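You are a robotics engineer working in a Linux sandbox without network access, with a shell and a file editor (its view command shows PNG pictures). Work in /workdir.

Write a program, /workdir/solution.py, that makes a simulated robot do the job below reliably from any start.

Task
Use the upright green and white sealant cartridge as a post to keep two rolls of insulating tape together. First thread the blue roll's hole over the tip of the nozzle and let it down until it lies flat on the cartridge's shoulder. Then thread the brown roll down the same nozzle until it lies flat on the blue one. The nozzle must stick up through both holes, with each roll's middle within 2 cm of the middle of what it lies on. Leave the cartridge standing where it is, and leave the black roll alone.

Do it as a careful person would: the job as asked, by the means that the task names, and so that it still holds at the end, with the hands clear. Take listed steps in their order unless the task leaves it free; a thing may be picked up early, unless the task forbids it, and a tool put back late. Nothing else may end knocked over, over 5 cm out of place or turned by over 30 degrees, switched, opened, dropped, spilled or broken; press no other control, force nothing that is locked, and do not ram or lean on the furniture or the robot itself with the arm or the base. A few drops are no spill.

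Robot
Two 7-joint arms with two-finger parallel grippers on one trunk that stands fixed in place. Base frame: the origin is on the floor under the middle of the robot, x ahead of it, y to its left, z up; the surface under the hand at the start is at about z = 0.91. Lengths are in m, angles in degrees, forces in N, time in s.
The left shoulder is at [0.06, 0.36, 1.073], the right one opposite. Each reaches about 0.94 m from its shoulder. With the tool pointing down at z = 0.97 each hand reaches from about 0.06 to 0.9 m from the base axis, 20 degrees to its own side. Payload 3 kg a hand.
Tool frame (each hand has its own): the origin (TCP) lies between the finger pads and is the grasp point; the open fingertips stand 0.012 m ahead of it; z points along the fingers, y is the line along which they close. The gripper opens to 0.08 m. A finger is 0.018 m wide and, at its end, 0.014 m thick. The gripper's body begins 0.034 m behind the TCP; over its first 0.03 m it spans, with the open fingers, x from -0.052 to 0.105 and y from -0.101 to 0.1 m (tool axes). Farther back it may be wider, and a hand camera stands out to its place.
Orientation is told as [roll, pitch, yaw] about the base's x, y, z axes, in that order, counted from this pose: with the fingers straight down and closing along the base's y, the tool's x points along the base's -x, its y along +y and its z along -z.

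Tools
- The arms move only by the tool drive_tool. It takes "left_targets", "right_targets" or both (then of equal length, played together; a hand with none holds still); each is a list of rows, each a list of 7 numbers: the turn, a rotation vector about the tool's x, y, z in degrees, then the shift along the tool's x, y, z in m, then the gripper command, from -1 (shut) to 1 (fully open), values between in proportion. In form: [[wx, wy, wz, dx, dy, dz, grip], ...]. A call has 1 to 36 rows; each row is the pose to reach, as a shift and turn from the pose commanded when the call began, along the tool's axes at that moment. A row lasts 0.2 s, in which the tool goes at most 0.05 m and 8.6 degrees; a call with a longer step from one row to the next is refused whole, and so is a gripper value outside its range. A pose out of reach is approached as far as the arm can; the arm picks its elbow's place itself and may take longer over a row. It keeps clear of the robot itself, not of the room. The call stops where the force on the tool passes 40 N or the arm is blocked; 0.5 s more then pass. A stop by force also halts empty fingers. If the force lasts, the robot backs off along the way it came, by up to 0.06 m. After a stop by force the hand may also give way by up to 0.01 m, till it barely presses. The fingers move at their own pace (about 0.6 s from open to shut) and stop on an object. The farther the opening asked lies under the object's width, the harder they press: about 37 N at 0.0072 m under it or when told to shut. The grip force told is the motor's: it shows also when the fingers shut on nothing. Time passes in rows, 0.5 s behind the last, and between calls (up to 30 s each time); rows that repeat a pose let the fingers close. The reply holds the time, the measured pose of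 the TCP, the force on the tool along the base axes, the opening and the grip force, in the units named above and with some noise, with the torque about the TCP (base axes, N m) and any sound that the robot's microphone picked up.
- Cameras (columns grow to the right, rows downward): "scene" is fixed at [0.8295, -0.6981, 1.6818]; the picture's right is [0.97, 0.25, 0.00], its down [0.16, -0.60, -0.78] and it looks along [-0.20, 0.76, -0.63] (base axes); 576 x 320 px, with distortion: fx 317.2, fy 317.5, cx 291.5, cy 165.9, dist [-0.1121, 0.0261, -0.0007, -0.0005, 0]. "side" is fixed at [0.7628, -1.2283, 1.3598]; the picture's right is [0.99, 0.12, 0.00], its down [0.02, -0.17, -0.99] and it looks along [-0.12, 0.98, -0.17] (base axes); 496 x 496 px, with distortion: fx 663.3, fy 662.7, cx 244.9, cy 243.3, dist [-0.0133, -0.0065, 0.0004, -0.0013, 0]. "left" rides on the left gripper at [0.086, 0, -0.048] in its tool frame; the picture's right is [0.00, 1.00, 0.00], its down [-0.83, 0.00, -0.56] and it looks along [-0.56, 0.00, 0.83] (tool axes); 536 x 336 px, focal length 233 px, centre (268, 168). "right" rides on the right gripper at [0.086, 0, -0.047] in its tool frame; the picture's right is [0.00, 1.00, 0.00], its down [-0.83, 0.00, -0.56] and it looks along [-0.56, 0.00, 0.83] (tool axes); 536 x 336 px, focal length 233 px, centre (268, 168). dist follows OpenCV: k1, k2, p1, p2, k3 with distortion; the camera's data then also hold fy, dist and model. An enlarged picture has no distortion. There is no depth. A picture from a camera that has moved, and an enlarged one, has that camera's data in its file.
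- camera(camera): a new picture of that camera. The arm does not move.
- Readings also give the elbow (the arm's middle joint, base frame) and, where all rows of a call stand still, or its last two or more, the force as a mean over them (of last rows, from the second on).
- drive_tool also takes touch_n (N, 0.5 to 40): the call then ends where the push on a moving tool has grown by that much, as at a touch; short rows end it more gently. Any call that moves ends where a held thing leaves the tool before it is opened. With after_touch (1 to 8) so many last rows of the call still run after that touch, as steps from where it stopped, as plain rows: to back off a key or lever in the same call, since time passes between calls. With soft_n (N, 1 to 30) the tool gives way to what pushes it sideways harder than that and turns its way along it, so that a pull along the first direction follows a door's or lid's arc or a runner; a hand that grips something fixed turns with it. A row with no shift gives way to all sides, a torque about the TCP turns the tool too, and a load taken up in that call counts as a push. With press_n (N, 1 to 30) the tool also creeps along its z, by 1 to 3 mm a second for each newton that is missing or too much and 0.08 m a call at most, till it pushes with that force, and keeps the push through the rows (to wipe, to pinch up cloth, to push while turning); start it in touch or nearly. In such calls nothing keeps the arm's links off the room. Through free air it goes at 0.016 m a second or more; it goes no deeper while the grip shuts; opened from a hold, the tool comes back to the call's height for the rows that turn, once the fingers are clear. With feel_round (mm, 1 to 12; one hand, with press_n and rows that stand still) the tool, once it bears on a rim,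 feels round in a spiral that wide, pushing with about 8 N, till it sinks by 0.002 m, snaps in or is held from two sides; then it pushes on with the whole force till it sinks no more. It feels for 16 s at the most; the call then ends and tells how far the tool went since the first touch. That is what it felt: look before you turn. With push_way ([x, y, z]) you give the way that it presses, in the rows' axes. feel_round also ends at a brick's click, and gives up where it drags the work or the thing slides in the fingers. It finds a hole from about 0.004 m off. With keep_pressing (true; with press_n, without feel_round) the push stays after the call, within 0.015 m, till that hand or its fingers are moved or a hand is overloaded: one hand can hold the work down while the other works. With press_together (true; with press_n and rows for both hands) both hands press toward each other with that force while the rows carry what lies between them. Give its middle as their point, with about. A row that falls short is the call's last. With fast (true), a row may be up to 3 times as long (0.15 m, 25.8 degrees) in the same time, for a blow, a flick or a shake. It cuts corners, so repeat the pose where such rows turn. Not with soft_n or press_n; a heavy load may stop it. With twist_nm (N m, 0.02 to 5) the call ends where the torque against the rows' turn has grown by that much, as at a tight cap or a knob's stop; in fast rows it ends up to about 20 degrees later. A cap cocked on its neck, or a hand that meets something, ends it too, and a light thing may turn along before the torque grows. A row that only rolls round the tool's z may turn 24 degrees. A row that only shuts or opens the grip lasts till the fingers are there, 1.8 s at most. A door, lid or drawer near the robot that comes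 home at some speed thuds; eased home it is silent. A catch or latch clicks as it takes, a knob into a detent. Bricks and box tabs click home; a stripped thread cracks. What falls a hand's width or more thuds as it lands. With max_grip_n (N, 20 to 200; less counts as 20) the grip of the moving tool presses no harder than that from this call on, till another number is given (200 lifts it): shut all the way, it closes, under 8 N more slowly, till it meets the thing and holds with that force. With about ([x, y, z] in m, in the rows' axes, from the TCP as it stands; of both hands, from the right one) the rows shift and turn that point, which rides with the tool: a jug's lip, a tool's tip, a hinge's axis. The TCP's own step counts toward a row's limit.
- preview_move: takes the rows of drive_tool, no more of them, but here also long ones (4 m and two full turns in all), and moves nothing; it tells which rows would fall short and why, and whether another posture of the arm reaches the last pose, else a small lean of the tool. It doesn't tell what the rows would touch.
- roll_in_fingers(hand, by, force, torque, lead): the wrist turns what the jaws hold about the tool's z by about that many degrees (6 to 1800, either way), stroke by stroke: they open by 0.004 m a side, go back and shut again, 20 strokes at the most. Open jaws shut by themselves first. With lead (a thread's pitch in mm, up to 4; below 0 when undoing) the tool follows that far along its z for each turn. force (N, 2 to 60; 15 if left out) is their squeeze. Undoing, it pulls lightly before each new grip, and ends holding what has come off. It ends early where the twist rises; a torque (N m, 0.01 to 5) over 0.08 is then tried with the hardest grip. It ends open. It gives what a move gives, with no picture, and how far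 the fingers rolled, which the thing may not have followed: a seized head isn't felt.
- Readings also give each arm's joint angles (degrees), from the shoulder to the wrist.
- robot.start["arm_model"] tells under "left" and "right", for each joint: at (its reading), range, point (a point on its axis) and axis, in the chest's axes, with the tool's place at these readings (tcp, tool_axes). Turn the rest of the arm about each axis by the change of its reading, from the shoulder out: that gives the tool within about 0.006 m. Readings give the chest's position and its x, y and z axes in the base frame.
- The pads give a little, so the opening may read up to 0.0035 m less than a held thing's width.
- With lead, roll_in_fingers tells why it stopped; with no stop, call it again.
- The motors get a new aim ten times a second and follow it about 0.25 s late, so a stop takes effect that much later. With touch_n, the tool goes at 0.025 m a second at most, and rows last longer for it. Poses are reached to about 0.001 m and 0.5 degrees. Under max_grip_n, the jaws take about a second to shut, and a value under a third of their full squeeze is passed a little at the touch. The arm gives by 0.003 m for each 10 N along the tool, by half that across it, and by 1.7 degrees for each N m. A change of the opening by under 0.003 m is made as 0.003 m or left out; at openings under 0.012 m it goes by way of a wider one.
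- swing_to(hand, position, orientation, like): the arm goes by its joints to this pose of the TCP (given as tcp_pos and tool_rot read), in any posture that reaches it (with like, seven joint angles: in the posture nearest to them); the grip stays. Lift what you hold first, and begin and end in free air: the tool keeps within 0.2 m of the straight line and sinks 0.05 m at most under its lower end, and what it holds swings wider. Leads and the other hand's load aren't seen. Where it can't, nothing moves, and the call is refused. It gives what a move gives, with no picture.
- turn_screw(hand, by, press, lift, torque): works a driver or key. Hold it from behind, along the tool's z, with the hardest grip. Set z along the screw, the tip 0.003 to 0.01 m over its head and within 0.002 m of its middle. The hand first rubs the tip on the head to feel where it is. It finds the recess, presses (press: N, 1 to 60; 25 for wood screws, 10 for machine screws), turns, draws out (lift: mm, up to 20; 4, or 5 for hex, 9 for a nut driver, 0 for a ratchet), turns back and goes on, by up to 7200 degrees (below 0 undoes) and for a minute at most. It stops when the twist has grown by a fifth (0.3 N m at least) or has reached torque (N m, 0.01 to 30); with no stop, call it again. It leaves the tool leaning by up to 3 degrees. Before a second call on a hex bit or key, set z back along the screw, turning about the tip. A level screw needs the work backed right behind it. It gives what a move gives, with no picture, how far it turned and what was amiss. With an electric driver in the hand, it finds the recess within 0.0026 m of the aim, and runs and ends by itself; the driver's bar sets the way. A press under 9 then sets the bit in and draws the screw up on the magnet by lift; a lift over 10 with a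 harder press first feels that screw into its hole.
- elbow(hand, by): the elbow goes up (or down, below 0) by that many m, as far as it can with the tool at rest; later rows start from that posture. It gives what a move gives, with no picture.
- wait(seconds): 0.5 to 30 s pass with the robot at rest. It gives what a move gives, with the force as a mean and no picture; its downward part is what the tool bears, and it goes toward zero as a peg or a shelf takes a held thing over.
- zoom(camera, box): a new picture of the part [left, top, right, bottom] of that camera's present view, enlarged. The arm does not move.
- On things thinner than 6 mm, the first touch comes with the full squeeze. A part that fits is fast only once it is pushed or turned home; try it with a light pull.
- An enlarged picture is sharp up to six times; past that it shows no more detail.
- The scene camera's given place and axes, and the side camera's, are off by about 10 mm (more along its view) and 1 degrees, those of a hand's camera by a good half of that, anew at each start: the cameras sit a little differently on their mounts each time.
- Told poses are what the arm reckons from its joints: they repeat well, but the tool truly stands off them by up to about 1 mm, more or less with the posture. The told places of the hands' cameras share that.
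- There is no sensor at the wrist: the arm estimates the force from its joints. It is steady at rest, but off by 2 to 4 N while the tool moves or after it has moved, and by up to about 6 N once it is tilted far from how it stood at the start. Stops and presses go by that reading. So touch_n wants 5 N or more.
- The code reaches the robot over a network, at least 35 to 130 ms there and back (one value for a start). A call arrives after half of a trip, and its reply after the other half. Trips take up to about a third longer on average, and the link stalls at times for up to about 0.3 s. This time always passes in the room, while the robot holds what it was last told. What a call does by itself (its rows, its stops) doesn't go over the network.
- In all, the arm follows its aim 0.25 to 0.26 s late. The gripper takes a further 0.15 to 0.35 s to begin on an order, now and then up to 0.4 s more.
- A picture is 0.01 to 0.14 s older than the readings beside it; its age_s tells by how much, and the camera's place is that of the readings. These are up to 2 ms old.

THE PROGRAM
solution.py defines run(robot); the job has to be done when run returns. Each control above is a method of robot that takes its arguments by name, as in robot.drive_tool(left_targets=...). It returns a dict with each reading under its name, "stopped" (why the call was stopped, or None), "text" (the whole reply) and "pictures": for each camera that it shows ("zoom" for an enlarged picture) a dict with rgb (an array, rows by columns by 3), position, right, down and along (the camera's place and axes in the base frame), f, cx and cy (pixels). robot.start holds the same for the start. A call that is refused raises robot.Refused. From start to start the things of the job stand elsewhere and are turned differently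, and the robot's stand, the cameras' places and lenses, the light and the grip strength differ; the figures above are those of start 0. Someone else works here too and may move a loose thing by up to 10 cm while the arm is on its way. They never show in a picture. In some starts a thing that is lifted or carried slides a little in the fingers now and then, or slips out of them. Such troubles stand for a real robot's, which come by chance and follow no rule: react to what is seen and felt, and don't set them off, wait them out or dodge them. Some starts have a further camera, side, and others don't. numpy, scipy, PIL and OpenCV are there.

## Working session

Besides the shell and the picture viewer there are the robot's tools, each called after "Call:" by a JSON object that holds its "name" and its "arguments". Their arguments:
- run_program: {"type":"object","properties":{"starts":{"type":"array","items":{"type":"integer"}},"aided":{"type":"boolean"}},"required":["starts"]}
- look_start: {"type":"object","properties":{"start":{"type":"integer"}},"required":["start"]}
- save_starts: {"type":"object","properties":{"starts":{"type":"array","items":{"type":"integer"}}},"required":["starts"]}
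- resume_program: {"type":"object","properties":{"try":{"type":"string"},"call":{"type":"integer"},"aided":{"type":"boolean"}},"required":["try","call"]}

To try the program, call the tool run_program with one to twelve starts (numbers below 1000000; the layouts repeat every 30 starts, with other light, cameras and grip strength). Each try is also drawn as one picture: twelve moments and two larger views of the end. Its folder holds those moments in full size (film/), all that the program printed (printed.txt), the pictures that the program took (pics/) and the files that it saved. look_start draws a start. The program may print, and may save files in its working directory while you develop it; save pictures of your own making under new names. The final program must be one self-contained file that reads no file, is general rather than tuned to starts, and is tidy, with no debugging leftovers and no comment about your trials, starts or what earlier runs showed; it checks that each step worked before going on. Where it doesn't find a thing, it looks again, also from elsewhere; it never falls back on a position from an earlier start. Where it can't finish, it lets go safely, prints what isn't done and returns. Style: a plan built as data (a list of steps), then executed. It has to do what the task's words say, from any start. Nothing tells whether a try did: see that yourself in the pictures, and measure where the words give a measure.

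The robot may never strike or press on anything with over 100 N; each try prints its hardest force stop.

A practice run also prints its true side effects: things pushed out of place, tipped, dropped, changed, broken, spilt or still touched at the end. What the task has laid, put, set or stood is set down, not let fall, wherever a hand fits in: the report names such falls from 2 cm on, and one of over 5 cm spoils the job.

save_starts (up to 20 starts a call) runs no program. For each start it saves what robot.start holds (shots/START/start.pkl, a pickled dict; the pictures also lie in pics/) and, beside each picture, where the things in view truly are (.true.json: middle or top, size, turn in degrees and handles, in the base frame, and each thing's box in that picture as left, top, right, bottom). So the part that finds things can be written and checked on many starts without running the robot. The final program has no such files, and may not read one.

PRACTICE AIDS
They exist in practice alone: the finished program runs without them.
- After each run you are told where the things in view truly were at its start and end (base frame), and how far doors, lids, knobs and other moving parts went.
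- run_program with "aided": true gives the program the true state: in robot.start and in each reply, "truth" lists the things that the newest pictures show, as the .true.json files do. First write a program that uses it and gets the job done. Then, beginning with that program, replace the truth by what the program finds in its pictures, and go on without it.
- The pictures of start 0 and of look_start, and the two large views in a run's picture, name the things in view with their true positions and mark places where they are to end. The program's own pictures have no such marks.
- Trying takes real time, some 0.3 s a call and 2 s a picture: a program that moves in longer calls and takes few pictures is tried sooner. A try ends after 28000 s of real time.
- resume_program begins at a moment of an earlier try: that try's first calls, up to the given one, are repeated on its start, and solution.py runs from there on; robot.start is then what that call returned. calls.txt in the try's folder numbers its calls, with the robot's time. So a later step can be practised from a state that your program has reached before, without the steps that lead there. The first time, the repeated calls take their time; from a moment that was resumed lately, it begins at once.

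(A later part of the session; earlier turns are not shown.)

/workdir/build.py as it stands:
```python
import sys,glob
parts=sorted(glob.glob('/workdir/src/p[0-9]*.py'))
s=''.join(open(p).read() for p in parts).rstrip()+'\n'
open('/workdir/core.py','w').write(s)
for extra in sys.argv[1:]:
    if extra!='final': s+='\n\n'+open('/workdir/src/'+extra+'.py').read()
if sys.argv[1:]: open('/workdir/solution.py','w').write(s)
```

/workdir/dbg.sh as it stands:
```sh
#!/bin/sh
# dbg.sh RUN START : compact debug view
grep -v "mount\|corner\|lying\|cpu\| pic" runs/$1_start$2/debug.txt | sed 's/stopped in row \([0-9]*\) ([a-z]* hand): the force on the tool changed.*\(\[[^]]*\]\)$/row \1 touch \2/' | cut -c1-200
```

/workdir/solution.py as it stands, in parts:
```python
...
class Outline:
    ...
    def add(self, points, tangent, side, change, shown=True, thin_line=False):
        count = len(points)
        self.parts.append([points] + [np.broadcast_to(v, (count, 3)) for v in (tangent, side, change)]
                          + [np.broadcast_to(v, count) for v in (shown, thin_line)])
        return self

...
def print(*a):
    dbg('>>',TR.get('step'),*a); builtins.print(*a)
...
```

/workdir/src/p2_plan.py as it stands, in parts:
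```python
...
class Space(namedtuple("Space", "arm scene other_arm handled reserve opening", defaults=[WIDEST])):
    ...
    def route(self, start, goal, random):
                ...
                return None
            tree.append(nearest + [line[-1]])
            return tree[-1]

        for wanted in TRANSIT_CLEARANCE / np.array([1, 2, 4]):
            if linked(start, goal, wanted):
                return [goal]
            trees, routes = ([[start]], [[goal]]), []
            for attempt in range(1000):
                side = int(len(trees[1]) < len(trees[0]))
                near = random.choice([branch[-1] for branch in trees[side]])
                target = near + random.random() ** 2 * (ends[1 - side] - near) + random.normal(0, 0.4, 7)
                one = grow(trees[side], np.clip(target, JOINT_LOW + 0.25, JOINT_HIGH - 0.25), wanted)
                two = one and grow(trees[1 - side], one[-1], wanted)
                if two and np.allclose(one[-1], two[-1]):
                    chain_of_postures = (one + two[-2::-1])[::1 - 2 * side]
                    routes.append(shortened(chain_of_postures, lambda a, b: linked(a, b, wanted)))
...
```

```bash
cd /workdir; python3 build.py final; wc -l solution.py; awk 'length>120{print FILENAME": "FNR}' solution.py; python3 -m pyflakes solution.py 2>&1 | head; python3 - <<'E'
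import ast,re,collections
src=open('/workdir/solution.py').read(); t=ast.parse(src)
names=collections.Counter(re.findall(r'[A-Za-z_]\w*',src))
defs=set()
for n in ast.walk(t):
    if isinstance(n,(ast.FunctionDef,ast.ClassDef)): defs.add(n.name)
    elif isinstance(n,ast.Name) and isinstance(n.ctx,ast.Store): defs.add(n.id)
    elif isinstance(n,ast.alias): defs.add(n.asname or n.name)
    elif isinstance(n,ast.arg): defs.add(n.arg)
    elif isinstance(n,ast.Attribute) and isinstance(n.ctx,ast.Store): defs.add(n.attr)
print('used once:',[d for d in defs if names[d]<2])
# unused locals
for f in ast.walk(t):
    if isinstance(f,ast.FunctionDef):
        st={n.id for n in ast.walk(f) if isinstance(n,ast.Name) and isinstance(n.ctx,ast.Store)}|{a.arg for a in f.args.args}
        ld={n.id for n in ast.walk(f) if isinstance(n,ast.Name) and isinstance(n.ctx,ast.Load)}
        u=st-ld-{'_','self','cls'}
        if u: print(f.name,u)
E
grep -n "print\|open(\|truth\|debug" solution.py; for s in 316 319; do echo == $s; ./dbg.sh 030 $s | grep "PLAN\|>>\|STOP\|REFUSED\|ACCEPT" | cut -c1-170; done
```

```text
1596 solution.py
python3.13: No module named pyflakes
used once: ['ENTRY', 'attempt']
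route {'attempt'}
24:# The things: a roll of tape, and the cartridge with the heights at which its print changes colour.
1583:        print(f"Setback: {setback}")
1594:            print("Not done:", "; ".join(later.goal for later in PLAN[index:]))
1596:    print("Done: both rolls lie on the cartridge, with the nozzle through their holes.")
== 316
PLAN l52 cost 11.1 5>20 RELAY shift [86.3  8.5 92. ] n=7 foot [0.  3.5] lean 0 entry [  47.9   27.1  -31.5   89.6  -26.4   22.2 -129.2]
PLAN r52 cost 20.2 20>10 post n=9 foot [  9.  -18.1] lean 0 entry [  42.    27.8  -14.7   88.   -11.4   14.1 -158.1]
ACCEPT? blue [-1.2  0.7 -1. ] tilt 0.6
PLAN r52 cost 13.5 7>7 post n=9 foot [  9.  -20.1] lean 0 entry [  47.3    8.5  -24.6  112.   -45.7   13.9 -122.7]
ACCEPT? brown [-0.7  0.7 -0.6] tilt 0.8
>> judge Done: both rolls lie on the cartridge, with the nozzle through their holes.
== 319
PLAN r33 cost 38.2 130>115 RELAY slide [75.9  9.  92. ] n=7 foot [0. 0.] lean 0 entry [ 56.6  50.8 -62.4  54.   76.1 101.6  80.4]
>> approach Setback: the blue roll lies differently now
PLAN r56 cost 25.4 120>120 RELAY shift [71.2 -2.4 92. ] n=7 foot [0.  3.5] lean 0 entry [ 4.3 58.1 34.8 50.3 27.  82.9 81. ]
PLAN r52 cost 12.8 105>125 post n=9 foot [  9.  -18.2] lean 0 entry [ 15.4  34.5 -14.5  65.1  58.7  94.6  75.2]
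ACCEPT? blue [-0.3 -0.3  0.9] tilt 1.1
PLAN l52 cost 11.3 35>25 post n=9 foot [  9. -20.] lean 0 entry [ 47.9   6.9  21.6 103.8 -52.2  89.  -64.9]
ACCEPT? brown [-1.7 -0.5 -0.4] tilt 1.5
>> judge Done: both rolls lie on the cartridge, with the nozzle through their holes.
```

```bash
cd /workdir && sed -i 's/for attempt in range(1000):/for _ in range(1000):/' src/p2_plan.py && python3 build.py final && md5sum solution.py && cp solution.py old/final_a.py
```

```text
7f5ca5f1735a60279cfd23a09ea58168  solution.py
```

Call:
{"name": "run_program", "arguments": {"starts": [324,325,326,327,328,329,330,331,332,333,334,335]}}

```text
start 324: the program ran to its end; ended at 109 s after 70 calls; force stops 0; side effects: none; picture: runs/031_start324/film.png
truly, at the start (base frame, m): roll of insulating tape middle [0.462, 0.643, 0.919], turned -18.0 degrees; caulk cartridge middle [0.588, 0.523, 1.051], turned 165.0 degrees; roll of insulating tape middle [0.598, 0.663, 0.919], turned -11.0 degrees
truly, at the end (base frame, m): roll of insulating tape middle [0.588, 0.522, 1.136], turned -54.0 degrees; caulk cartridge middle [0.588, 0.523, 1.051], turned 165.0 degrees; roll of insulating tape middle [0.587, 0.523, 1.155], turned 2.0 degrees; roll of insulating tape middle [0.719, 0.606, 0.919], turned -45.0 degrees
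Setback: the blue roll slipped out of the fingers
Done: both rolls lie on the cartridge, with the nozzle through their holes.

start 325: the program ran to its end; ended at 119 s after 63 calls; force stops 0; side effects: none; picture: runs/031_start325/film.png
truly, at the start (base frame, m): roll of insulating tape middle [0.718, -0.613, 0.919], turned -68.0 degrees; caulk cartridge middle [0.648, -0.557, 1.051], turned 146.0 degrees; roll of insulating tape middle [0.481, -0.711, 0.919], turned 116.0 degrees
truly, at the end (base frame, m): roll of insulating tape middle [0.649, -0.558, 1.136], turned -76.0 degrees; caulk cartridge middle [0.648, -0.557, 1.051], turned 146.0 degrees; roll of insulating tape middle [0.648, -0.559, 1.155], turned 103.0 degrees; roll of insulating tape middle [0.62, -0.723, 0.919], turned -135.0 degrees
Setback: the blue roll lies differently now
Done: both rolls lie on the cartridge, with the nozzle through their holes.

start 326: the program ran to its end; ended at 86 s after 56 calls; force stops 0; side effects: none; picture: runs/031_start326/film.png
truly, at the start (base frame, m): roll of insulating tape middle [0.794, 0.073, 0.919], turned -172.0 degrees; caulk cartridge middle [0.5, -0.186, 1.051], turned 47.0 degrees; roll of insulating tape middle [0.652, -0.142, 0.919], turned -51.0 degrees
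truly, at the end (base frame, m): roll of insulating tape middle [0.5, -0.185, 1.136], turned -96.0 degrees; caulk cartridge middle [0.5, -0.186, 1.051], turned 47.0 degrees; roll of insulating tape middle [0.501, -0.184, 1.155], turned -23.0 degrees; roll of insulating tape middle [0.805, -0.13, 0.919], turned -90.0 degrees; blue protective film middle [0.692, -0.551, 0.915], its own corners [[0.489, -0.35, 0.914], [0.532, -0.805, 0.913], [0.89, -0.772, 0.918], [0.843, -0.291, 0.913]], 95% lying open
Done: both rolls lie on the cartridge, with the nozzle through their holes.

start 327: the program ran to its end; ended at 132 s after 75 calls; force stops 0; side effects: none; picture: runs/031_start327/film.png
truly, at the start (base frame, m): roll of insulating tape middle [0.747, 0.154, 0.919], turned 133.0 degrees; caulk cartridge middle [0.765, 0.006, 1.051], turned -146.0 degrees; roll of insulating tape middle [0.705, -0.131, 0.919], turned 7.0 degrees
truly, at the end (base frame, m): roll of insulating tape middle [0.764, 0.004, 1.136], turned 127.0 degrees; caulk cartridge middle [0.765, 0.006, 1.051], turned -146.0 degrees; roll of insulating tape middle [0.765, 0.006, 1.155], turned 62.0 degrees
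Done: both rolls lie on the cartridge, with the nozzle through their holes.

start 328: the program ran to its end; ended at 80 s after 61 calls; force stops 0; side effects: none; picture: runs/031_start328/film.png
truly, at the start (base frame, m): roll of insulating tape middle [0.777, 0.014, 0.919], turned 62.0 degrees; caulk cartridge middle [0.925, 0.027, 1.051], turned 83.0 degrees; roll of insulating tape middle [0.703, -0.133, 0.919], turned -119.0 degrees
truly, at the end (base frame, m): roll of insulating tape middle [0.924, 0.028, 1.136], turned 55.0 degrees; caulk cartridge middle [0.925, 0.027, 1.051], turned 83.0 degrees; roll of insulating tape middle [0.923, 0.028, 1.155], turned -108.0 degrees; roll of insulating tape middle [0.887, -0.08, 0.919], turned -90.0 degrees
Done: both rolls lie on the cartridge, with the nozzle through their holes.

start 329: the program ran to its end; ended at 67 s after 52 calls; force stops 0; side effects: none; picture: runs/031_start329/film.png
truly, at the start (base frame, m): roll of insulating tape middle [0.792, -0.048, 0.919], turned -117.0 degrees; caulk cartridge middle [0.909, -0.086, 1.051], turned -5.0 degrees; roll of insulating tape middle [0.787, -0.179, 0.919], turned 29.0 degrees
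truly, at the end (base frame, m): roll of insulating tape middle [0.91, -0.087, 1.136], turned -109.0 degrees; caulk cartridge middle [0.909, -0.086, 1.051], turned -5.0 degrees; roll of insulating tape middle [0.91, -0.087, 1.155], turned 89.0 degrees; roll of insulating tape middle [1.05, -0.123, 0.919], turned -90.0 degrees
Done: both rolls lie on the cartridge, with the nozzle through their holes.

start 330: the program ran to its end; ended at 123 s after 86 calls; force stops 0; side effects: none; picture: runs/031_start330/film.png
truly, at the start (base frame, m): roll of insulating tape middle [0.491, 0.107, 0.919], turned -79.0 degrees; caulk cartridge middle [0.891, -0.021, 1.051], turned 11.0 degrees; roll of insulating tape middle [0.731, -0.216, 0.919], turned 52.0 degrees
truly, at the end (base frame, m): roll of insulating tape middle [0.891, -0.021, 1.136], turned -100.0 degrees; caulk cartridge middle [0.891, -0.021, 1.051], turned 11.0 degrees; roll of insulating tape middle [0.891, -0.021, 1.155], turned 134.0 degrees; roll of insulating tape middle [0.833, -0.13, 0.919], turned -90.0 degrees
Setback: the brown roll slipped out of the fingers
Setback: the brown roll slipped out of the fingers
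Done: both rolls lie on the cartridge, with the nozzle through their holes.

start 331: the program ran to its end; ended at 231 s after 135 calls; force stops 0; side effects: none; picture: runs/031_start331/film.png
truly, at the start (base frame, m): roll of insulating tape middle [0.425, 0.175, 0.919], turned 177.0 degrees; caulk cartridge middle [0.629, -0.013, 1.051], turned 16.0 degrees; roll of insulating tape middle [0.615, -0.158, 0.919], turned -172.0 degrees
truly, at the end (base frame, m): roll of insulating tape middle [0.628, -0.013, 1.136], turned 125.0 degrees; caulk cartridge middle [0.629, -0.013, 1.051], turned 16.0 degrees; roll of insulating tape middle [0.628, -0.014, 1.155], turned 158.0 degrees; roll of insulating tape middle [0.735, -0.08, 0.919], turned -90.0 degrees
Setback: the blue roll slipped out of the fingers
Setback: the blue roll slipped out of the fingers
Setback: the blue roll slipped out of the fingers
Setback: the brown roll slipped out of the fingers
Done: both rolls lie on the cartridge, with the nozzle through their holes.

start 332: the program ran to its end; ended at 101 s after 70 calls; force stops 0; side effects: none; picture: runs/031_start332/film.png
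truly, at the start (base frame, m): roll of insulating tape middle [0.451, 0.443, 0.919], turned -70.0 degrees; caulk cartridge middle [0.359, 0.483, 1.051], turned -39.0 degrees; roll of insulating tape middle [0.246, 0.174, 0.919], turned 31.0 degrees
truly, at the end (base frame, m): roll of insulating tape middle [0.359, 0.48, 1.136], turned -70.0 degrees; caulk cartridge middle [0.359, 0.483, 1.051], turned -39.0 degrees; roll of insulating tape middle [0.358, 0.48, 1.155], turned -70.0 degrees; roll of insulating tape middle [0.446, 0.22, 0.919], turned -90.0 degrees
Setback: the brown roll slipped out of the fingers
Done: both rolls lie on the cartridge, with the nozzle through their holes.

start 333: the program ran to its end; ended at 75 s after 50 calls; force stops 0; side effects: none; picture: runs/031_start333/film.png
truly, at the start (base frame, m): roll of insulating tape middle [0.662, 0.017, 0.919], turned 119.0 degrees; caulk cartridge middle [0.774, 0.015, 1.051], turned -173.0 degrees; roll of insulating tape middle [0.462, -0.179, 0.919], turned -46.0 degrees
truly, at the end (base frame, m): roll of insulating tape middle [0.774, 0.015, 1.136], turned 126.0 degrees; caulk cartridge middle [0.774, 0.015, 1.051], turned -173.0 degrees; roll of insulating tape middle [0.772, 0.016, 1.155], turned -102.0 degrees; roll of insulating tape middle [0.72, -0.18, 0.919], turned -90.0 degrees
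Done: both rolls lie on the cartridge, with the nozzle through their holes.

start 334: the program ran to its end; ended at 93 s after 71 calls; force stops 0; side effects: none; picture: runs/031_start334/film.png
truly, at the start (base frame, m): roll of insulating tape middle [0.79, 0.189, 0.919], turned -65.0 degrees; caulk cartridge middle [0.938, 0.186, 1.051], turned 87.0 degrees; roll of insulating tape middle [0.784, -0.071, 0.919], turned -51.0 degrees
truly, at the end (base frame, m): roll of insulating tape middle [0.939, 0.186, 1.136], turned -87.0 degrees; caulk cartridge middle [0.938, 0.186, 1.051], turned 87.0 degrees; roll of insulating tape middle [0.937, 0.186, 1.155], turned -19.0 degrees; roll of insulating tape middle [0.903, 0.02, 0.919], turned -90.0 degrees
Setback: the brown roll slipped out of the fingers
Done: both rolls lie on the cartridge, with the nozzle through their holes.

start 335: the program ran to its end; ended at 77 s after 54 calls; force stops 0; side effects: none; picture: runs/031_start335/film.png
truly, at the start (base frame, m): roll of insulating tape middle [0.706, 0.114, 0.919], turned -157.0 degrees; caulk cartridge middle [0.811, 0.144, 1.051], turned -95.0 degrees; roll of insulating tape middle [0.56, -0.006, 0.919], turned 128.0 degrees
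truly, at the end (base frame, m): roll of insulating tape middle [0.812, 0.144, 1.136], turned -167.0 degrees; caulk cartridge middle [0.811, 0.144, 1.051], turned -95.0 degrees; roll of insulating tape middle [0.811, 0.143, 1.155], turned 123.0 degrees; roll of insulating tape middle [0.759, -0.08, 0.919], turned -90.0 degrees
Done: both rolls lie on the cartridge, with the nozzle through their holes.
```

View /workdir/runs/031_start331/film.png

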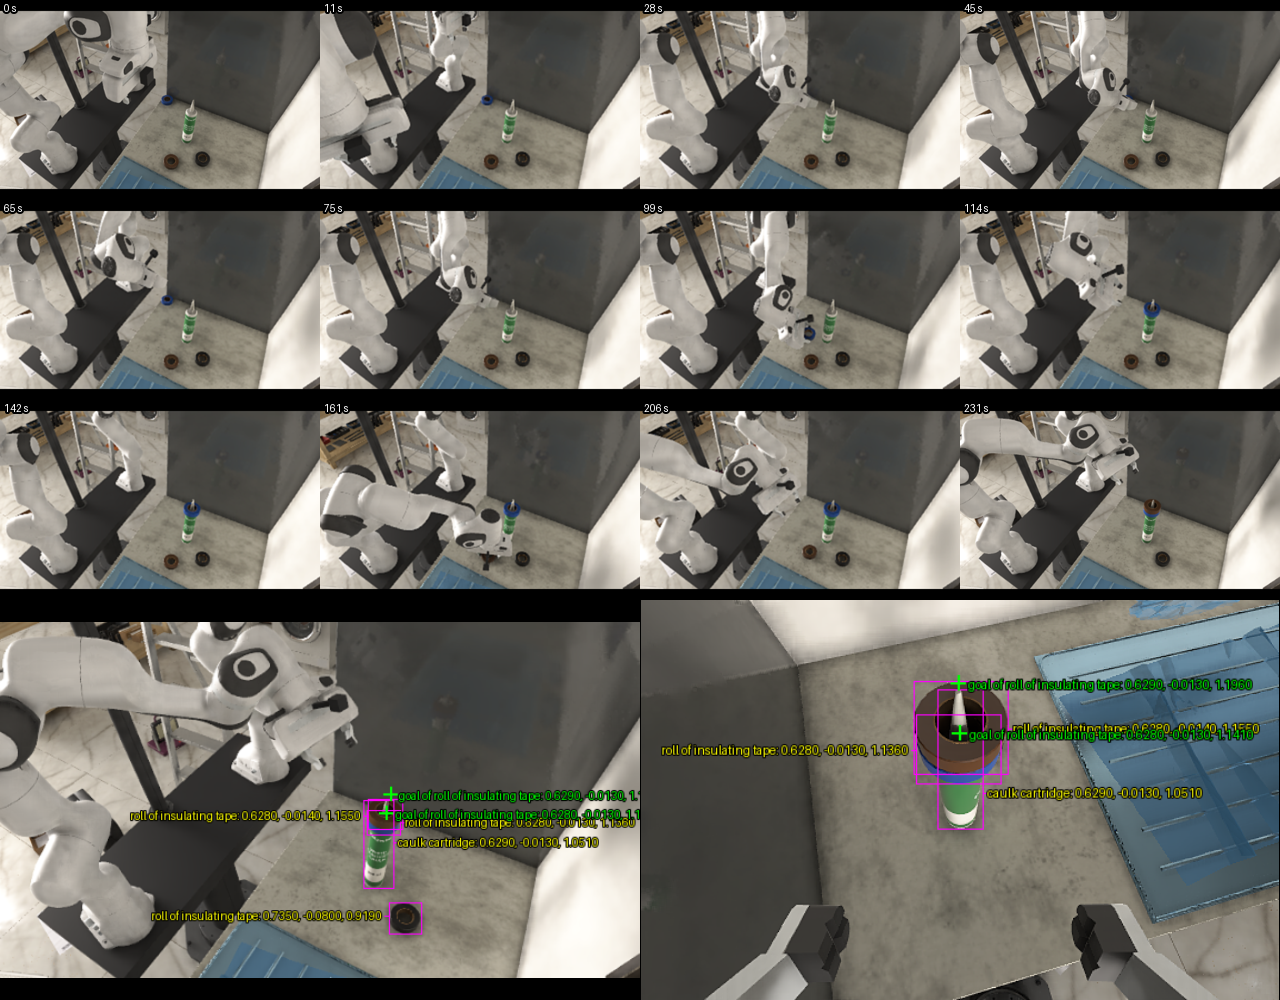

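Call:
{"name": "run_program", "arguments": {"starts": [336,337,338,339,340,341,342,343,344,345,346,347]}}

```text
start 336: the program ran to its end; ended at 159 s after 86 calls; force stops 0; side effects: none; picture: runs/032_start336/film.png
truly, at the start (base frame, m): roll of insulating tape middle [0.881, 0.048, 0.919], turned 33.0 degrees; caulk cartridge middle [0.671, -0.04, 1.051], turned 56.0 degrees; roll of insulating tape middle [0.591, -0.183, 0.919], turned 89.0 degrees
truly, at the end (base frame, m): roll of insulating tape middle [0.671, -0.04, 1.136], turned 33.0 degrees; caulk cartridge middle [0.671, -0.04, 1.051], turned 56.0 degrees; roll of insulating tape middle [0.671, -0.039, 1.155], turned 141.0 degrees
Done: both rolls lie on the cartridge, with the nozzle through their holes.

start 337: the program ran to its end; ended at 109 s after 91 calls; force stops 0; side effects: none; picture: runs/032_start337/film.png
truly, at the start (base frame, m): roll of insulating tape middle [0.419, -0.05, 0.919], turned -179.0 degrees; caulk cartridge middle [0.917, -0.196, 1.051], turned 3.0 degrees; roll of insulating tape middle [0.543, -0.292, 0.919], turned 44.0 degrees
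truly, at the end (base frame, m): roll of insulating tape middle [0.91, -0.191, 1.136], turned 166.0 degrees; caulk cartridge middle [0.917, -0.196, 1.051], turned 3.0 degrees; roll of insulating tape middle [0.907, -0.191, 1.155], turned 93.0 degrees; roll of insulating tape middle [0.843, -0.23, 0.919], turned -90.0 degrees
Setback: the brown roll does not lie flat and centred on its seat
Setback: the brown roll does not lie flat and centred on its seat
Done: both rolls lie on the cartridge, with the nozzle through their holes.

start 338: the program ran to its end; ended at 69 s after 53 calls; force stops 0; side effects: none; picture: runs/032_start338/film.png
truly, at the start (base frame, m): roll of insulating tape middle [0.85, 0.312, 0.919], turned -94.0 degrees; caulk cartridge middle [0.793, 0.425, 1.051], turned -116.0 degrees; roll of insulating tape middle [0.722, 0.209, 0.919], turned -22.0 degrees
truly, at the end (base frame, m): roll of insulating tape middle [0.793, 0.424, 1.136], turned -75.0 degrees; caulk cartridge middle [0.793, 0.425, 1.051], turned -116.0 degrees; roll of insulating tape middle [0.793, 0.424, 1.155], turned -17.0 degrees; roll of insulating tape middle [0.851, 0.17, 0.919], turned -90.0 degrees
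Done: both rolls lie on the cartridge, with the nozzle through their holes.

start 339: the program ran to its end; ended at 79 s after 52 calls; force stops 0; side effects: none; picture: runs/032_start339/film.png
truly, at the start (base frame, m): roll of insulating tape middle [0.637, 0.02, 0.919], turned -85.0 degrees; caulk cartridge middle [0.728, 0.146, 1.051], turned 123.0 degrees; roll of insulating tape middle [0.465, -0.068, 0.919], turned -41.0 degrees
truly, at the end (base frame, m): roll of insulating tape middle [0.728, 0.146, 1.136], turned -67.0 degrees; caulk cartridge middle [0.728, 0.146, 1.051], turned 123.0 degrees; roll of insulating tape middle [0.728, 0.146, 1.155], turned -30.0 degrees; roll of insulating tape middle [0.7, -0.116, 0.919], turned -90.0 degrees
Done: both rolls lie on the cartridge, with the nozzle through their holes.

start 340: the program ran to its end; ended at 68 s after 50 calls; force stops 0; side effects: none; picture: runs/032_start340/film.png
truly, at the start (base frame, m): roll of insulating tape middle [0.695, 0.1, 0.919], turned 134.0 degrees; caulk cartridge middle [0.827, -0.068, 1.051], turned 34.0 degrees; roll of insulating tape middle [0.721, -0.028, 0.919], turned -142.0 degrees
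truly, at the end (base frame, m): roll of insulating tape middle [0.826, -0.068, 1.136], turned 126.0 degrees; caulk cartridge middle [0.827, -0.068, 1.051], turned 34.0 degrees; roll of insulating tape middle [0.826, -0.069, 1.155], turned -148.0 degrees; roll of insulating tape middle [0.95, -0.09, 0.919], turned -90.0 degrees
Done: both rolls lie on the cartridge, with the nozzle through their holes.

start 341: the program ran to its end; ended at 72 s after 54 calls; force stops 0; side effects: none; picture: runs/032_start341/film.png
truly, at the start (base frame, m): roll of insulating tape middle [0.792, 0.141, 0.919], turned 95.0 degrees; caulk cartridge middle [0.895, 0.278, 1.051], turned 143.0 degrees; roll of insulating tape middle [0.655, 0.097, 0.919], turned 127.0 degrees
truly, at the end (base frame, m): roll of insulating tape middle [0.893, 0.276, 1.136], turned 90.0 degrees; caulk cartridge middle [0.895, 0.278, 1.051], turned 143.0 degrees; roll of insulating tape middle [0.892, 0.274, 1.155], turned 111.0 degrees; roll of insulating tape middle [0.958, 0.02, 0.919], turned -90.0 degrees
Done: both rolls lie on the cartridge, with the nozzle through their holes.

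start 342: the program ran to its end; ended at 68 s after 53 calls; force stops 0; side effects: none; picture: runs/032_start342/film.png
truly, at the start (base frame, m): roll of insulating tape middle [0.636, -0.149, 0.919], turned 157.0 degrees; caulk cartridge middle [0.793, -0.255, 1.051], turned -64.0 degrees; roll of insulating tape middle [0.587, -0.277, 0.919], turned -158.0 degrees
truly, at the end (base frame, m): roll of insulating tape middle [0.792, -0.255, 1.136], turned 115.0 degrees; caulk cartridge middle [0.793, -0.255, 1.051], turned -64.0 degrees; roll of insulating tape middle [0.792, -0.256, 1.155], turned 179.0 degrees; roll of insulating tape middle [0.628, -0.458, 0.919], turned -135.0 degrees
Done: both rolls lie on the cartridge, with the nozzle through their holes.

start 343: the program ran to its end; ended at 118 s after 79 calls; force stops 0; side effects: none; picture: runs/032_start343/film.png
truly, at the start (base frame, m): roll of insulating tape middle [0.712, -0.064, 0.919], turned -117.0 degrees; caulk cartridge middle [0.697, 0.033, 1.051], turned -36.0 degrees; roll of insulating tape middle [0.48, -0.111, 0.919], turned 147.0 degrees
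truly, at the end (base frame, m): roll of insulating tape middle [0.698, 0.033, 1.136], turned -82.0 degrees; caulk cartridge middle [0.697, 0.033, 1.051], turned -36.0 degrees; roll of insulating tape middle [0.697, 0.031, 1.155], turned 103.0 degrees; roll of insulating tape middle [0.739, -0.18, 0.919], turned -90.0 degrees
Setback: the blue roll slipped out of the fingers
Setback: the blue roll slipped out of the fingers
Done: both rolls lie on the cartridge, with the nozzle through their holes.

start 344: the program ran to its end; ended at 73 s after 52 calls; force stops 0; side effects: none; picture: runs/032_start344/film.png
truly, at the start (base frame, m): roll of insulating tape middle [0.711, 0.189, 0.919], turned 116.0 degrees; caulk cartridge middle [0.862, 0.117, 1.051], turned 3.0 degrees; roll of insulating tape middle [0.809, -0.12, 0.919], turned 158.0 degrees
truly, at the end (base frame, m): roll of insulating tape middle [0.862, 0.117, 1.136], turned 89.0 degrees; caulk cartridge middle [0.862, 0.117, 1.051], turned 3.0 degrees; roll of insulating tape middle [0.863, 0.117, 1.155], turned -147.0 degrees; roll of insulating tape middle [0.85, 0.013, 0.919], turned -90.0 degrees
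Done: both rolls lie on the cartridge, with the nozzle through their holes.

start 345: the program ran to its end; ended at 80 s after 57 calls; force stops 0; side effects: none; picture: runs/032_start345/film.png
truly, at the start (base frame, m): roll of insulating tape middle [0.635, 0.081, 0.919], turned -152.0 degrees; caulk cartridge middle [0.891, 0.14, 1.051], turned 113.0 degrees; roll of insulating tape middle [0.528, -0.139, 0.919], turned 172.0 degrees
truly, at the end (base frame, m): roll of insulating tape middle [0.891, 0.14, 1.136], turned 175.0 degrees; caulk cartridge middle [0.891, 0.14, 1.051], turned 113.0 degrees; roll of insulating tape middle [0.892, 0.14, 1.155], turned -118.0 degrees; roll of insulating tape middle [0.878, -0.03, 0.919], turned -90.0 degrees
Done: both rolls lie on the cartridge, with the nozzle through their holes.

start 346: the program ran to its end; ended at 153 s after 90 calls; force stops 0; side effects: none; picture: runs/032_start346/film.png
truly, at the start (base frame, m): roll of insulating tape middle [0.904, 0.084, 0.919], turned -146.0 degrees; caulk cartridge middle [0.886, -0.063, 1.051], turned 6.0 degrees; roll of insulating tape middle [0.798, -0.043, 0.919], turned 139.0 degrees
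truly, at the end (base frame, m): roll of insulating tape middle [0.884, -0.063, 1.136], turned -140.0 degrees; caulk cartridge middle [0.886, -0.063, 1.051], turned 6.0 degrees; roll of insulating tape middle [0.885, -0.063, 1.155], turned 152.0 degrees; roll of insulating tape middle [1.05, -0.125, 0.919], turned -90.0 degrees
Setback: the blue roll slipped out of the fingers
Setback: the blue roll slipped out of the fingers
Done: both rolls lie on the cartridge, with the nozzle through their holes.

start 347: the program ran to its end; ended at 74 s after 53 calls; force stops 0; side effects: none; picture: runs/032_start347/film.png
truly, at the start (base frame, m): roll of insulating tape middle [0.857, 0.035, 0.919], turned 22.0 degrees; caulk cartridge middle [0.661, 0.036, 1.051], turned -18.0 degrees; roll of insulating tape middle [0.631, -0.077, 0.919], turned -45.0 degrees
truly, at the end (base frame, m): roll of insulating tape middle [0.661, 0.036, 1.136], turned 57.0 degrees; caulk cartridge middle [0.661, 0.036, 1.051], turned -19.0 degrees; roll of insulating tape middle [0.662, 0.036, 1.155], turned -53.0 degrees; roll of insulating tape middle [0.886, -0.08, 0.919], turned -90.0 degrees
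Done: both rolls lie on the cartridge, with the nozzle through their holes.
```

View /workdir/runs/032_start337/film.png

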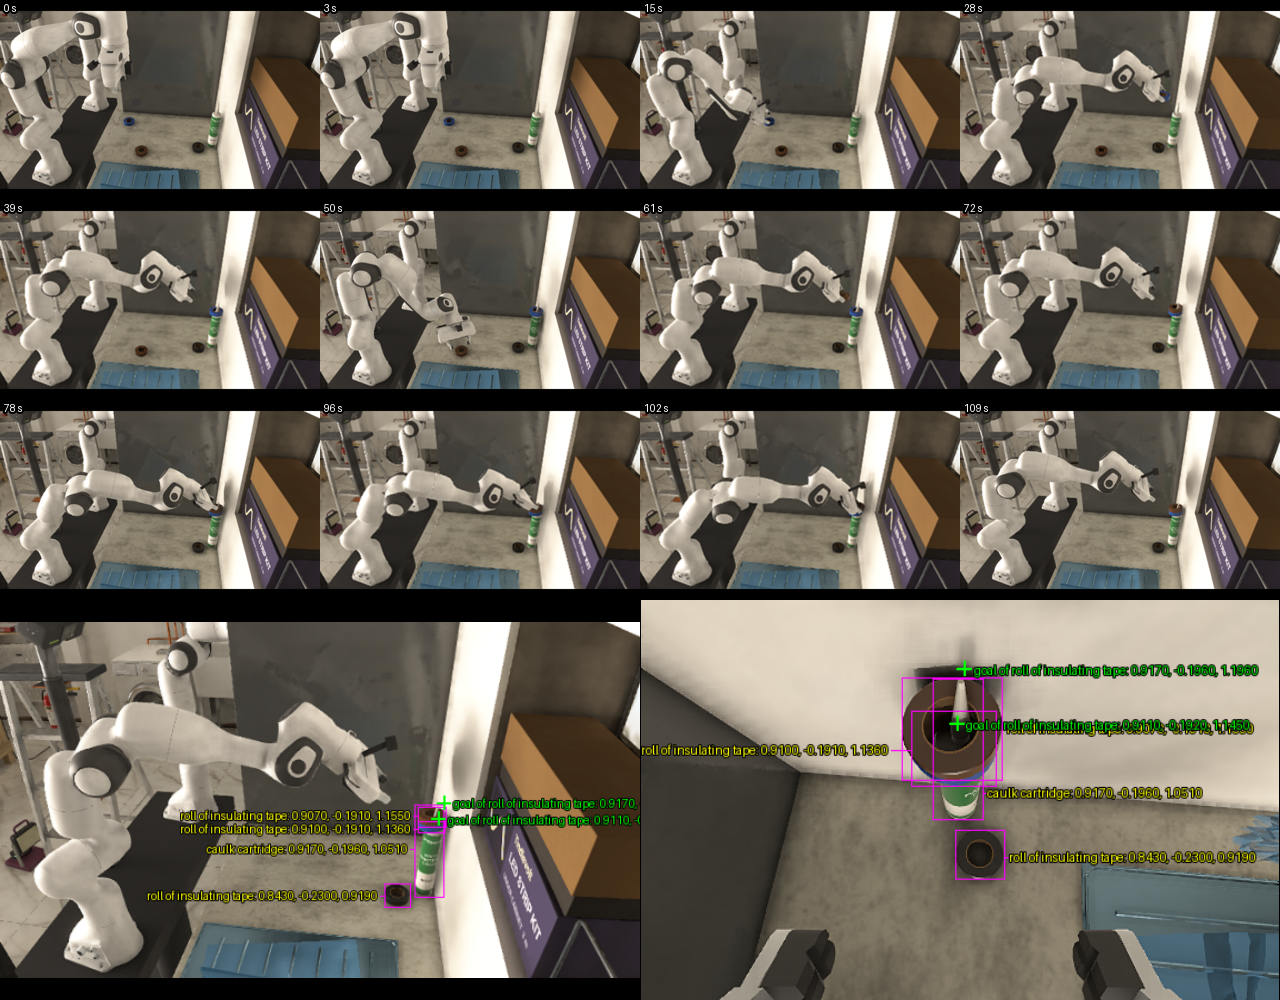

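```bash
cd /workdir; ls runs/032_start337 runs/032_start337/pics runs/032_start337/film; cat runs/032_start337/calls.txt | cut -c1-150 | head -100
```

```text
runs/032_start337:
calls.txt
film
film.png
pics
printed.txt
solution.py

runs/032_start337/film:
00_0s.png
01_3s.png
02_15s.png
03_28s.png
04_39s.png
05_50s.png
06_61s.png
07_72s.png
08_78s.png
09_96s.png
10_102s.png
11_109s.png

runs/032_start337/pics:
000_left.json
000_left.png
000_right.json
000_right.png
000_scene.json
000_scene.png
000_side.json
000_side.png
001_scene.json
001_scene.png
002_right.json
002_right.png
003_left.json
003_left.png
004_right.json
004_right.png
005_scene.json
005_scene.png
010_right.json
010_right.png
012_right.json
012_right.png
015_right.json
015_right.png
016_scene.json
016_scene.png
020_right.json
020_right.png
023_right.json
023_right.png
027_right.json
027_right.png
030_right.json
030_right.png
036_right.json
036_right.png
041_right.json
041_right.png
043_right.json
043_right.png
045_right.json
045_right.png
046_scene.json
046_scene.png
050_right.json
050_right.png
053_right.json
053_right.png
057_right.json
057_right.png
059_right.json
059_right.png
066_right.json
066_right.png
068_right.json
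068_right.png
070_right.json
070_right.png
073_right.json
073_right.png
074_scene.json
074_scene.png
078_right.json
078_right.png
081_right.json
081_right.png
087_right.json
087_right.png
089_right.json
089_right.png
091_right.json
091_right.png
094_right.json
094_right.png
095_scene.json
095_scene.png
099_right.json
099_right.png
102_right.json
102_right.png
108_right.json
108_right.png
1 0.1 s camera
2 0.2 s camera
3 0.5 s camera
4 1.9 s camera
5 2.7 s camera
6 6.7 s swing_to
7 8.3 s swing_to
8 9.8 s swing_to
9 9.9 s camera
10 12.9 s drive_tool
11 12.9 s camera
12 15.0 s drive_tool
13 15.1 s camera
14 15.3 s camera
15 17.7 s drive_tool
16 19.1 s drive_tool
17 20.3 s drive_tool
18 20.4 s camera
19 24.7 s drive_tool
20 24.8 s camera
21 27.7 s drive_tool
22 28.9 s drive_tool
23 29.0 s camera
24 33.4 s drive_tool
25 33.4 s camera
26 34.9 s drive_tool
27 36.3 s drive_tool
28 37.5 s drive_tool
29 39.5 s drive_tool
30 39.5 s camera
31 43.0 s swing_to
32 44.3 s swing_to
33 45.9 s swing_to
34 46.0 s camera
35 48.4 s drive_tool
36 48.5 s camera
37 50.0 s drive_tool
38 50.1 s camera
39 50.4 s camera
40 52.7 s drive_tool
41 54.1 s drive_tool
42 55.3 s drive_tool
43 55.4 s camera
44 58.5 s drive_tool
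45 58.6 s camera
46 61.5 s drive_tool
47 63.0 s drive_tool
48 63.0 s camera
49 66.4 s drive_tool
50 66.5 s camera
51 67.7 s drive_tool
52 69.1 s drive_tool
53 70.3 s drive_tool
54 72.3 s drive_tool
55 72.3 s camera
56 74.5 s swing_to
57 74.6 s camera
58 76.3 s drive_tool
59 76.4 s camera
60 77.9 s drive_tool
61 78.0 s camera
62 78.3 s camera
63 80.6 s drive_tool
64 82.0 s drive_tool
65 83.0 s drive_tool
66 83.1 s camera
67 84.4 s drive_tool
68 84.5 s camera
69 85.9 s drive_tool
70 87.3 s drive_tool
71 88.5 s drive_tool
72 90.4 s drive_tool
73 90.5 s camera
74 92.5 s swing_to
75 92.6 s camera
76 94.3 s drive_tool
77 94.4 s camera
78 95.9 s drive_tool
79 96.0 s camera
80 96.2 s camera
81 98.6 s drive_tool
82 100.0 s drive_tool
83 101.0 s drive_tool
84 101.1 s camera
85 102.3 s drive_tool
86 102.4 s camera
87 103.8 s drive_tool
88 105.0 s drive_tool
89 106.2 s drive_tool
90 108.4 s drive_tool
91 108.5 s camera
```

```bash
cd /workdir && python3 build.py debug
```

```text
(no output)
```

Call:
{"name": "run_program", "arguments": {"starts": [337,307,247,217], "aided": true}}

```text
start 337: the program ran to its end; ended at 73 s after 55 calls; force stops 0; side effects: none; picture: runs/033_start337/film.png
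truly, at the start (base frame, m): roll of insulating tape middle [0.419, -0.05, 0.919], turned -179.0 degrees; caulk cartridge middle [0.917, -0.196, 1.051], turned 3.0 degrees; roll of insulating tape middle [0.543, -0.292, 0.919], turned 44.0 degrees
truly, at the end (base frame, m): roll of insulating tape middle [0.914, -0.195, 1.136], turned 165.0 degrees; caulk cartridge middle [0.917, -0.196, 1.051], turned 3.0 degrees; roll of insulating tape middle [0.911, -0.197, 1.155], turned 101.0 degrees; roll of insulating tape middle [0.843, -0.23, 0.919], turned -90.0 degrees
Done: both rolls lie on the cartridge, with the nozzle through their holes.

start 307: the program ran to its end; ended at 69 s after 52 calls; force stops 0; side effects: none; picture: runs/033_start307/film.png
truly, at the start (base frame, m): roll of insulating tape middle [0.419, -0.05, 0.919], turned -179.0 degrees; caulk cartridge middle [0.917, -0.196, 1.051], turned 3.0 degrees; roll of insulating tape middle [0.543, -0.292, 0.919], turned 44.0 degrees
truly, at the end (base frame, m): roll of insulating tape middle [0.914, -0.196, 1.136], turned 163.0 degrees; caulk cartridge middle [0.917, -0.196, 1.051], turned 3.0 degrees; roll of insulating tape middle [0.913, -0.197, 1.155], turned 99.0 degrees; roll of insulating tape middle [0.843, -0.23, 0.919], turned -90.0 degrees
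Done: both rolls lie on the cartridge, with the nozzle through their holes.

start 247: the program ran to its end; ended at 316 s after 215 calls; force stops 0; side effects: none; picture: runs/033_start247/film.png
truly, at the start (base frame, m): roll of insulating tape middle [0.419, -0.05, 0.919], turned -179.0 degrees; caulk cartridge middle [0.917, -0.196, 1.051], turned 3.0 degrees; roll of insulating tape middle [0.543, -0.292, 0.919], turned 44.0 degrees
truly, at the end (base frame, m): roll of insulating tape middle [0.916, -0.196, 1.136], turned 165.0 degrees; caulk cartridge middle [0.917, -0.196, 1.051], turned 3.0 degrees; roll of insulating tape middle [0.916, -0.197, 1.155], turned 99.0 degrees; roll of insulating tape middle [0.843, -0.23, 0.919], turned -90.0 degrees
Setback: the blue roll does not sit properly in the fingers
Setback: the blue roll slipped out of the fingers
Setback: the blue roll slipped out of the fingers
Setback: the blue roll does not sit properly in the fingers
Setback: the blue roll does not sit properly in the fingers
Setback: the blue roll does not sit properly in the fingers
Setback: the blue roll slipped out of the fingers
Setback: the blue roll does not sit properly in the fingers
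Done: both rolls lie on the cartridge, with the nozzle through their holes.

start 217: the program ran to its end; ended at 74 s after 53 calls; force stops 0; side effects: none; picture: runs/033_start217/film.png
truly, at the start (base frame, m): roll of insulating tape middle [0.419, -0.05, 0.919], turned -179.0 degrees; caulk cartridge middle [0.917, -0.196, 1.051], turned 3.0 degrees; roll of insulating tape middle [0.543, -0.292, 0.919], turned 44.0 degrees
truly, at the end (base frame, m): roll of insulating tape middle [0.913, -0.197, 1.136], turned 149.0 degrees; caulk cartridge middle [0.917, -0.196, 1.051], turned 3.0 degrees; roll of insulating tape middle [0.914, -0.196, 1.155], turned 101.0 degrees; roll of insulating tape middle [0.843, -0.23, 0.919], turned -90.0 degrees
Done: both rolls lie on the cartridge, with the nozzle through their holes.
```

```bash
cd /workdir && grep -v "mount\|lying\|cpu" runs/033_start337/debug.txt | cut -c1-170; echo; ./dbg.sh 033 247 | grep -B3 "sit properly" | cut -c1-160
```

```text
 pic0 scene survey t=0.0
 pic1 right survey t=0.0
 pic2 left survey t=0.0
     corner 0.82 [345.1  67.6   0.5] gaps [ 46.6 272.9]
     cart 0.88 [3.1 6.8]
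     cart 0.87 [-14.5  -5.3]
 pic3 right find t=0.0
     search blue 0.00 [ -2.8 -16.2  25. ] 90/0
     roll blue unseen
     cart 0.86 [3.3 6.9]
 pic4 scene find t=0.0
     search blue 0.81 [ 0.7 -3.6  0.5] 0/0
     roll blue [ 0.7 -3.6  0.5] 0/0
PLAN r52 cost 20.0 10>-5 post n=9 foot [  9.  -18.1] lean 0 entry [  41.1  -36.3    3.9  152.9  -56.8   30.  -102.4]
 pic5 right approach t=9.9
     roll blue [-1.9 -1.4  0.5] 0/0
     corner 1.00 [345.1  61.4   0.4] gaps [ 31.3 254. ]
 pic6 right approach t=12.7
     roll blue [-0.9 -0.7  0.5] 0/0
     corner 1.00 [345.1  62.7   0.1] gaps [ 30.  252.4]
 pic7 right approach t=14.7
     roll blue [-0.6 -0.2  0.5] 0/0
     corner 1.00 [345.1  63.3  -0.1] gaps [ 29.5 251.7]
 pic8 scene approach t=14.7
     cart 0.84 [3.7 6.4]
  grip 0.056 t=18.6 w 66.3 F 38.8 z 925.5 [1.8 1.1 0. ] [1.7 1.1 0.3] gap 19.6
 pic9 right carry t=19.8
     HOLD 0.93 [ 2.7  0.1 -5.8] 50.9 err [0.4 0.4 0.6] 1/0
 pic10 right thread t=24.2
     HOLD 0.88 [ 2.6  0.1 -5.7] 48.9 err [0.3 0.8 1. ] 2/1
     cart 0.75 [-0.3  1. ]
     corner 0.86 [341.2  63.3   0.3] gaps [ 30.7 261.2]
 pic11 right thread t=28.4
     HOLD 0.75 [ 2.5 -0.1 -5.6] 43.6 err [ 0.7 -0.6  0.7] 5/3
     nozzle 0.00 [-0.3 -2. ]
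 pic12 right set_down t=32.9
     HOLD 0.91 [ 2.8  0.1 -6.1] 46.5 err [0.6 0.2 0.3] 1/4
  grip 0.080 t=35.6 w 80.0 F 0.1 z 1143.1 [2.9 2.3 3.6] [2.4 2.5 0.9] gap 11.9
 pic13 right inspect t=38.8
     roll blue [-0.7 -0.2 -0.3] 2/2
     cart 0.66 [-0.3 -1.6]
ACCEPT? blue [-4.4 -0.2 -0.3] tilt 2.1
PLAN r52 cost 16.0 -60>-2 post n=9 foot [  9.  -20.1] lean 0 entry [ 27.5 -16.9  10.3 130.4 -49.4  80.1 -67.5]
 pic14 right approach t=46.1
     roll brown [-1.5 -0.7  0.5] 0/0
     cart 0.86 [-6.   0.1]
 pic15 right approach t=49.3
     roll brown [-0.7  0.6  0.5] 0/0
 pic16 right approach t=51.0
     roll brown [-0.8  0.5  0.5] 0/0
 pic17 scene approach t=51.0
     cart 0.85 [3.3 6.5]
  grip 0.056 t=55.1 w 66.3 F 38.7 z 925.6 [ 1.7 -1.8  0.2] [ 1.6 -1.9  0.2] gap 23.1
 pic18 right carry t=56.4
     HOLD 0.91 [ 3.7  0.2 -5.7] 50.6 err [ 0.4 -0.1 -0.4] 1/0
 pic19 right thread t=59.6
     HOLD 0.84 [ 3.6  0.2 -5.7] 50.1 err [0.4 0.1 0.8] 0/2
     cart 0.73 [-0.4  0.6]
     corner 0.82 [340.8  63.3   0.4] gaps [ 30.8 262.2]
 pic20 right thread t=63.8
     HOLD 0.78 [ 3.6  0.2 -5.9] 49.2 err [ 0.5 -0.8  0.8] 1/2
     nozzle 1.00 [-0.9 -1.2]
 pic21 right set_down t=67.2
     HOLD 0.91 [ 3.6  0.2 -5.8] 48.1 err [0.4 0.3 1.1] 1/3
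  grip 0.080 t=70.1 w 80.0 F 0.0 z 1163.1 [2.  0.5 3.8] [2.6 0.9 2.9] gap 7.8
 pic22 right inspect t=73.3
     roll brown [-1.4 -0.1  0.6] 2/1
     cart 0.61 [-1.  -1.8]
ACCEPT? brown [-6.5  0.1  0.6] tilt 2.2
>> judge Done: both rolls lie on the cartridge, with the nozzle through their holes.

     HOLD 0.81 [ 2.1 -0.  -5.6] 49.6 err [-0.1  0.8  1. ] 1/1
     cart 0.77 [0.6 0.7]
     HOLD 0.39 [ 1.4 -0.2 -5.2] 38.6 err [0.6 0.5 2.1] 11/2
>> thread Setback: the blue roll does not sit properly in the fingers
--
     HOLD 0.83 [ 2.7  0.  -6.1] 50.0 err [-0.2  0.4  0.3] 1/1
     cart 0.70 [0.5 0.7]
     HOLD 0.28 [ 2.1 -0.1 -5.5] 37.0 err [-0.4 -0.2  2.7] 13/5
>> thread Setback: the blue roll does not sit properly in the fingers
--
     HOLD 0.81 [ 2.3  0.1 -5.4] 49.9 err [-0.2  0.3  0.2] 0/2
     cart 0.75 [0.6 0.3]
     HOLD 0.38 [ 1.6  0.1 -4.8] 39.3 err [0.9 0.  2. ] 10/2
>> thread Setback: the blue roll does not sit properly in the fingers
--
     HOLD 0.86 [ 2.6  0.  -5.4] 49.4 err [-0.1  0.7  0.2] 1/2
     cart 0.75 [0.3 0.7]
     HOLD 0.40 [ 2.1  0.1 -5.4] 41.6 err [-0.1  0.4  1.2] 8/2
>> thread Setback: the blue roll does not sit properly in the fingers
--
     HOLD 0.85 [ 2.4 -0.1 -5.3] 49.6 err [0.5 0.3 0.7] 1/2
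     cart 0.71 [0.3 0.5]
     HOLD 0.38 [ 1.5  0.3 -4.5] 38.2 err [0.3 1.  2.9] 11/3
>> thread Setback: the blue roll does not sit properly in the fingers
```

```bash
cd /workdir && python3 - <<'E'
import cv2,numpy as np
ims=[]
for k in (23,27,30,36,57,59,66,78,81,87,102,108):
    im=cv2.imread(f'runs/032_start337/pics/{k:03d}_right.png')
    im=im[20:336,130:410] if k not in (36,66,87,108) else im[10:168,190:330]
    im=cv2.resize(im,(350,395),interpolation=cv2.INTER_CUBIC); cv2.putText(im,str(k),(4,16),0,.5,(0,255,255),1); ims.append(im)
cv2.imwrite('v/show.png',np.vstack([np.hstack(ims[i:i+4]) for i in range(0,12,4)]))
E
```

```text
(no output)
```

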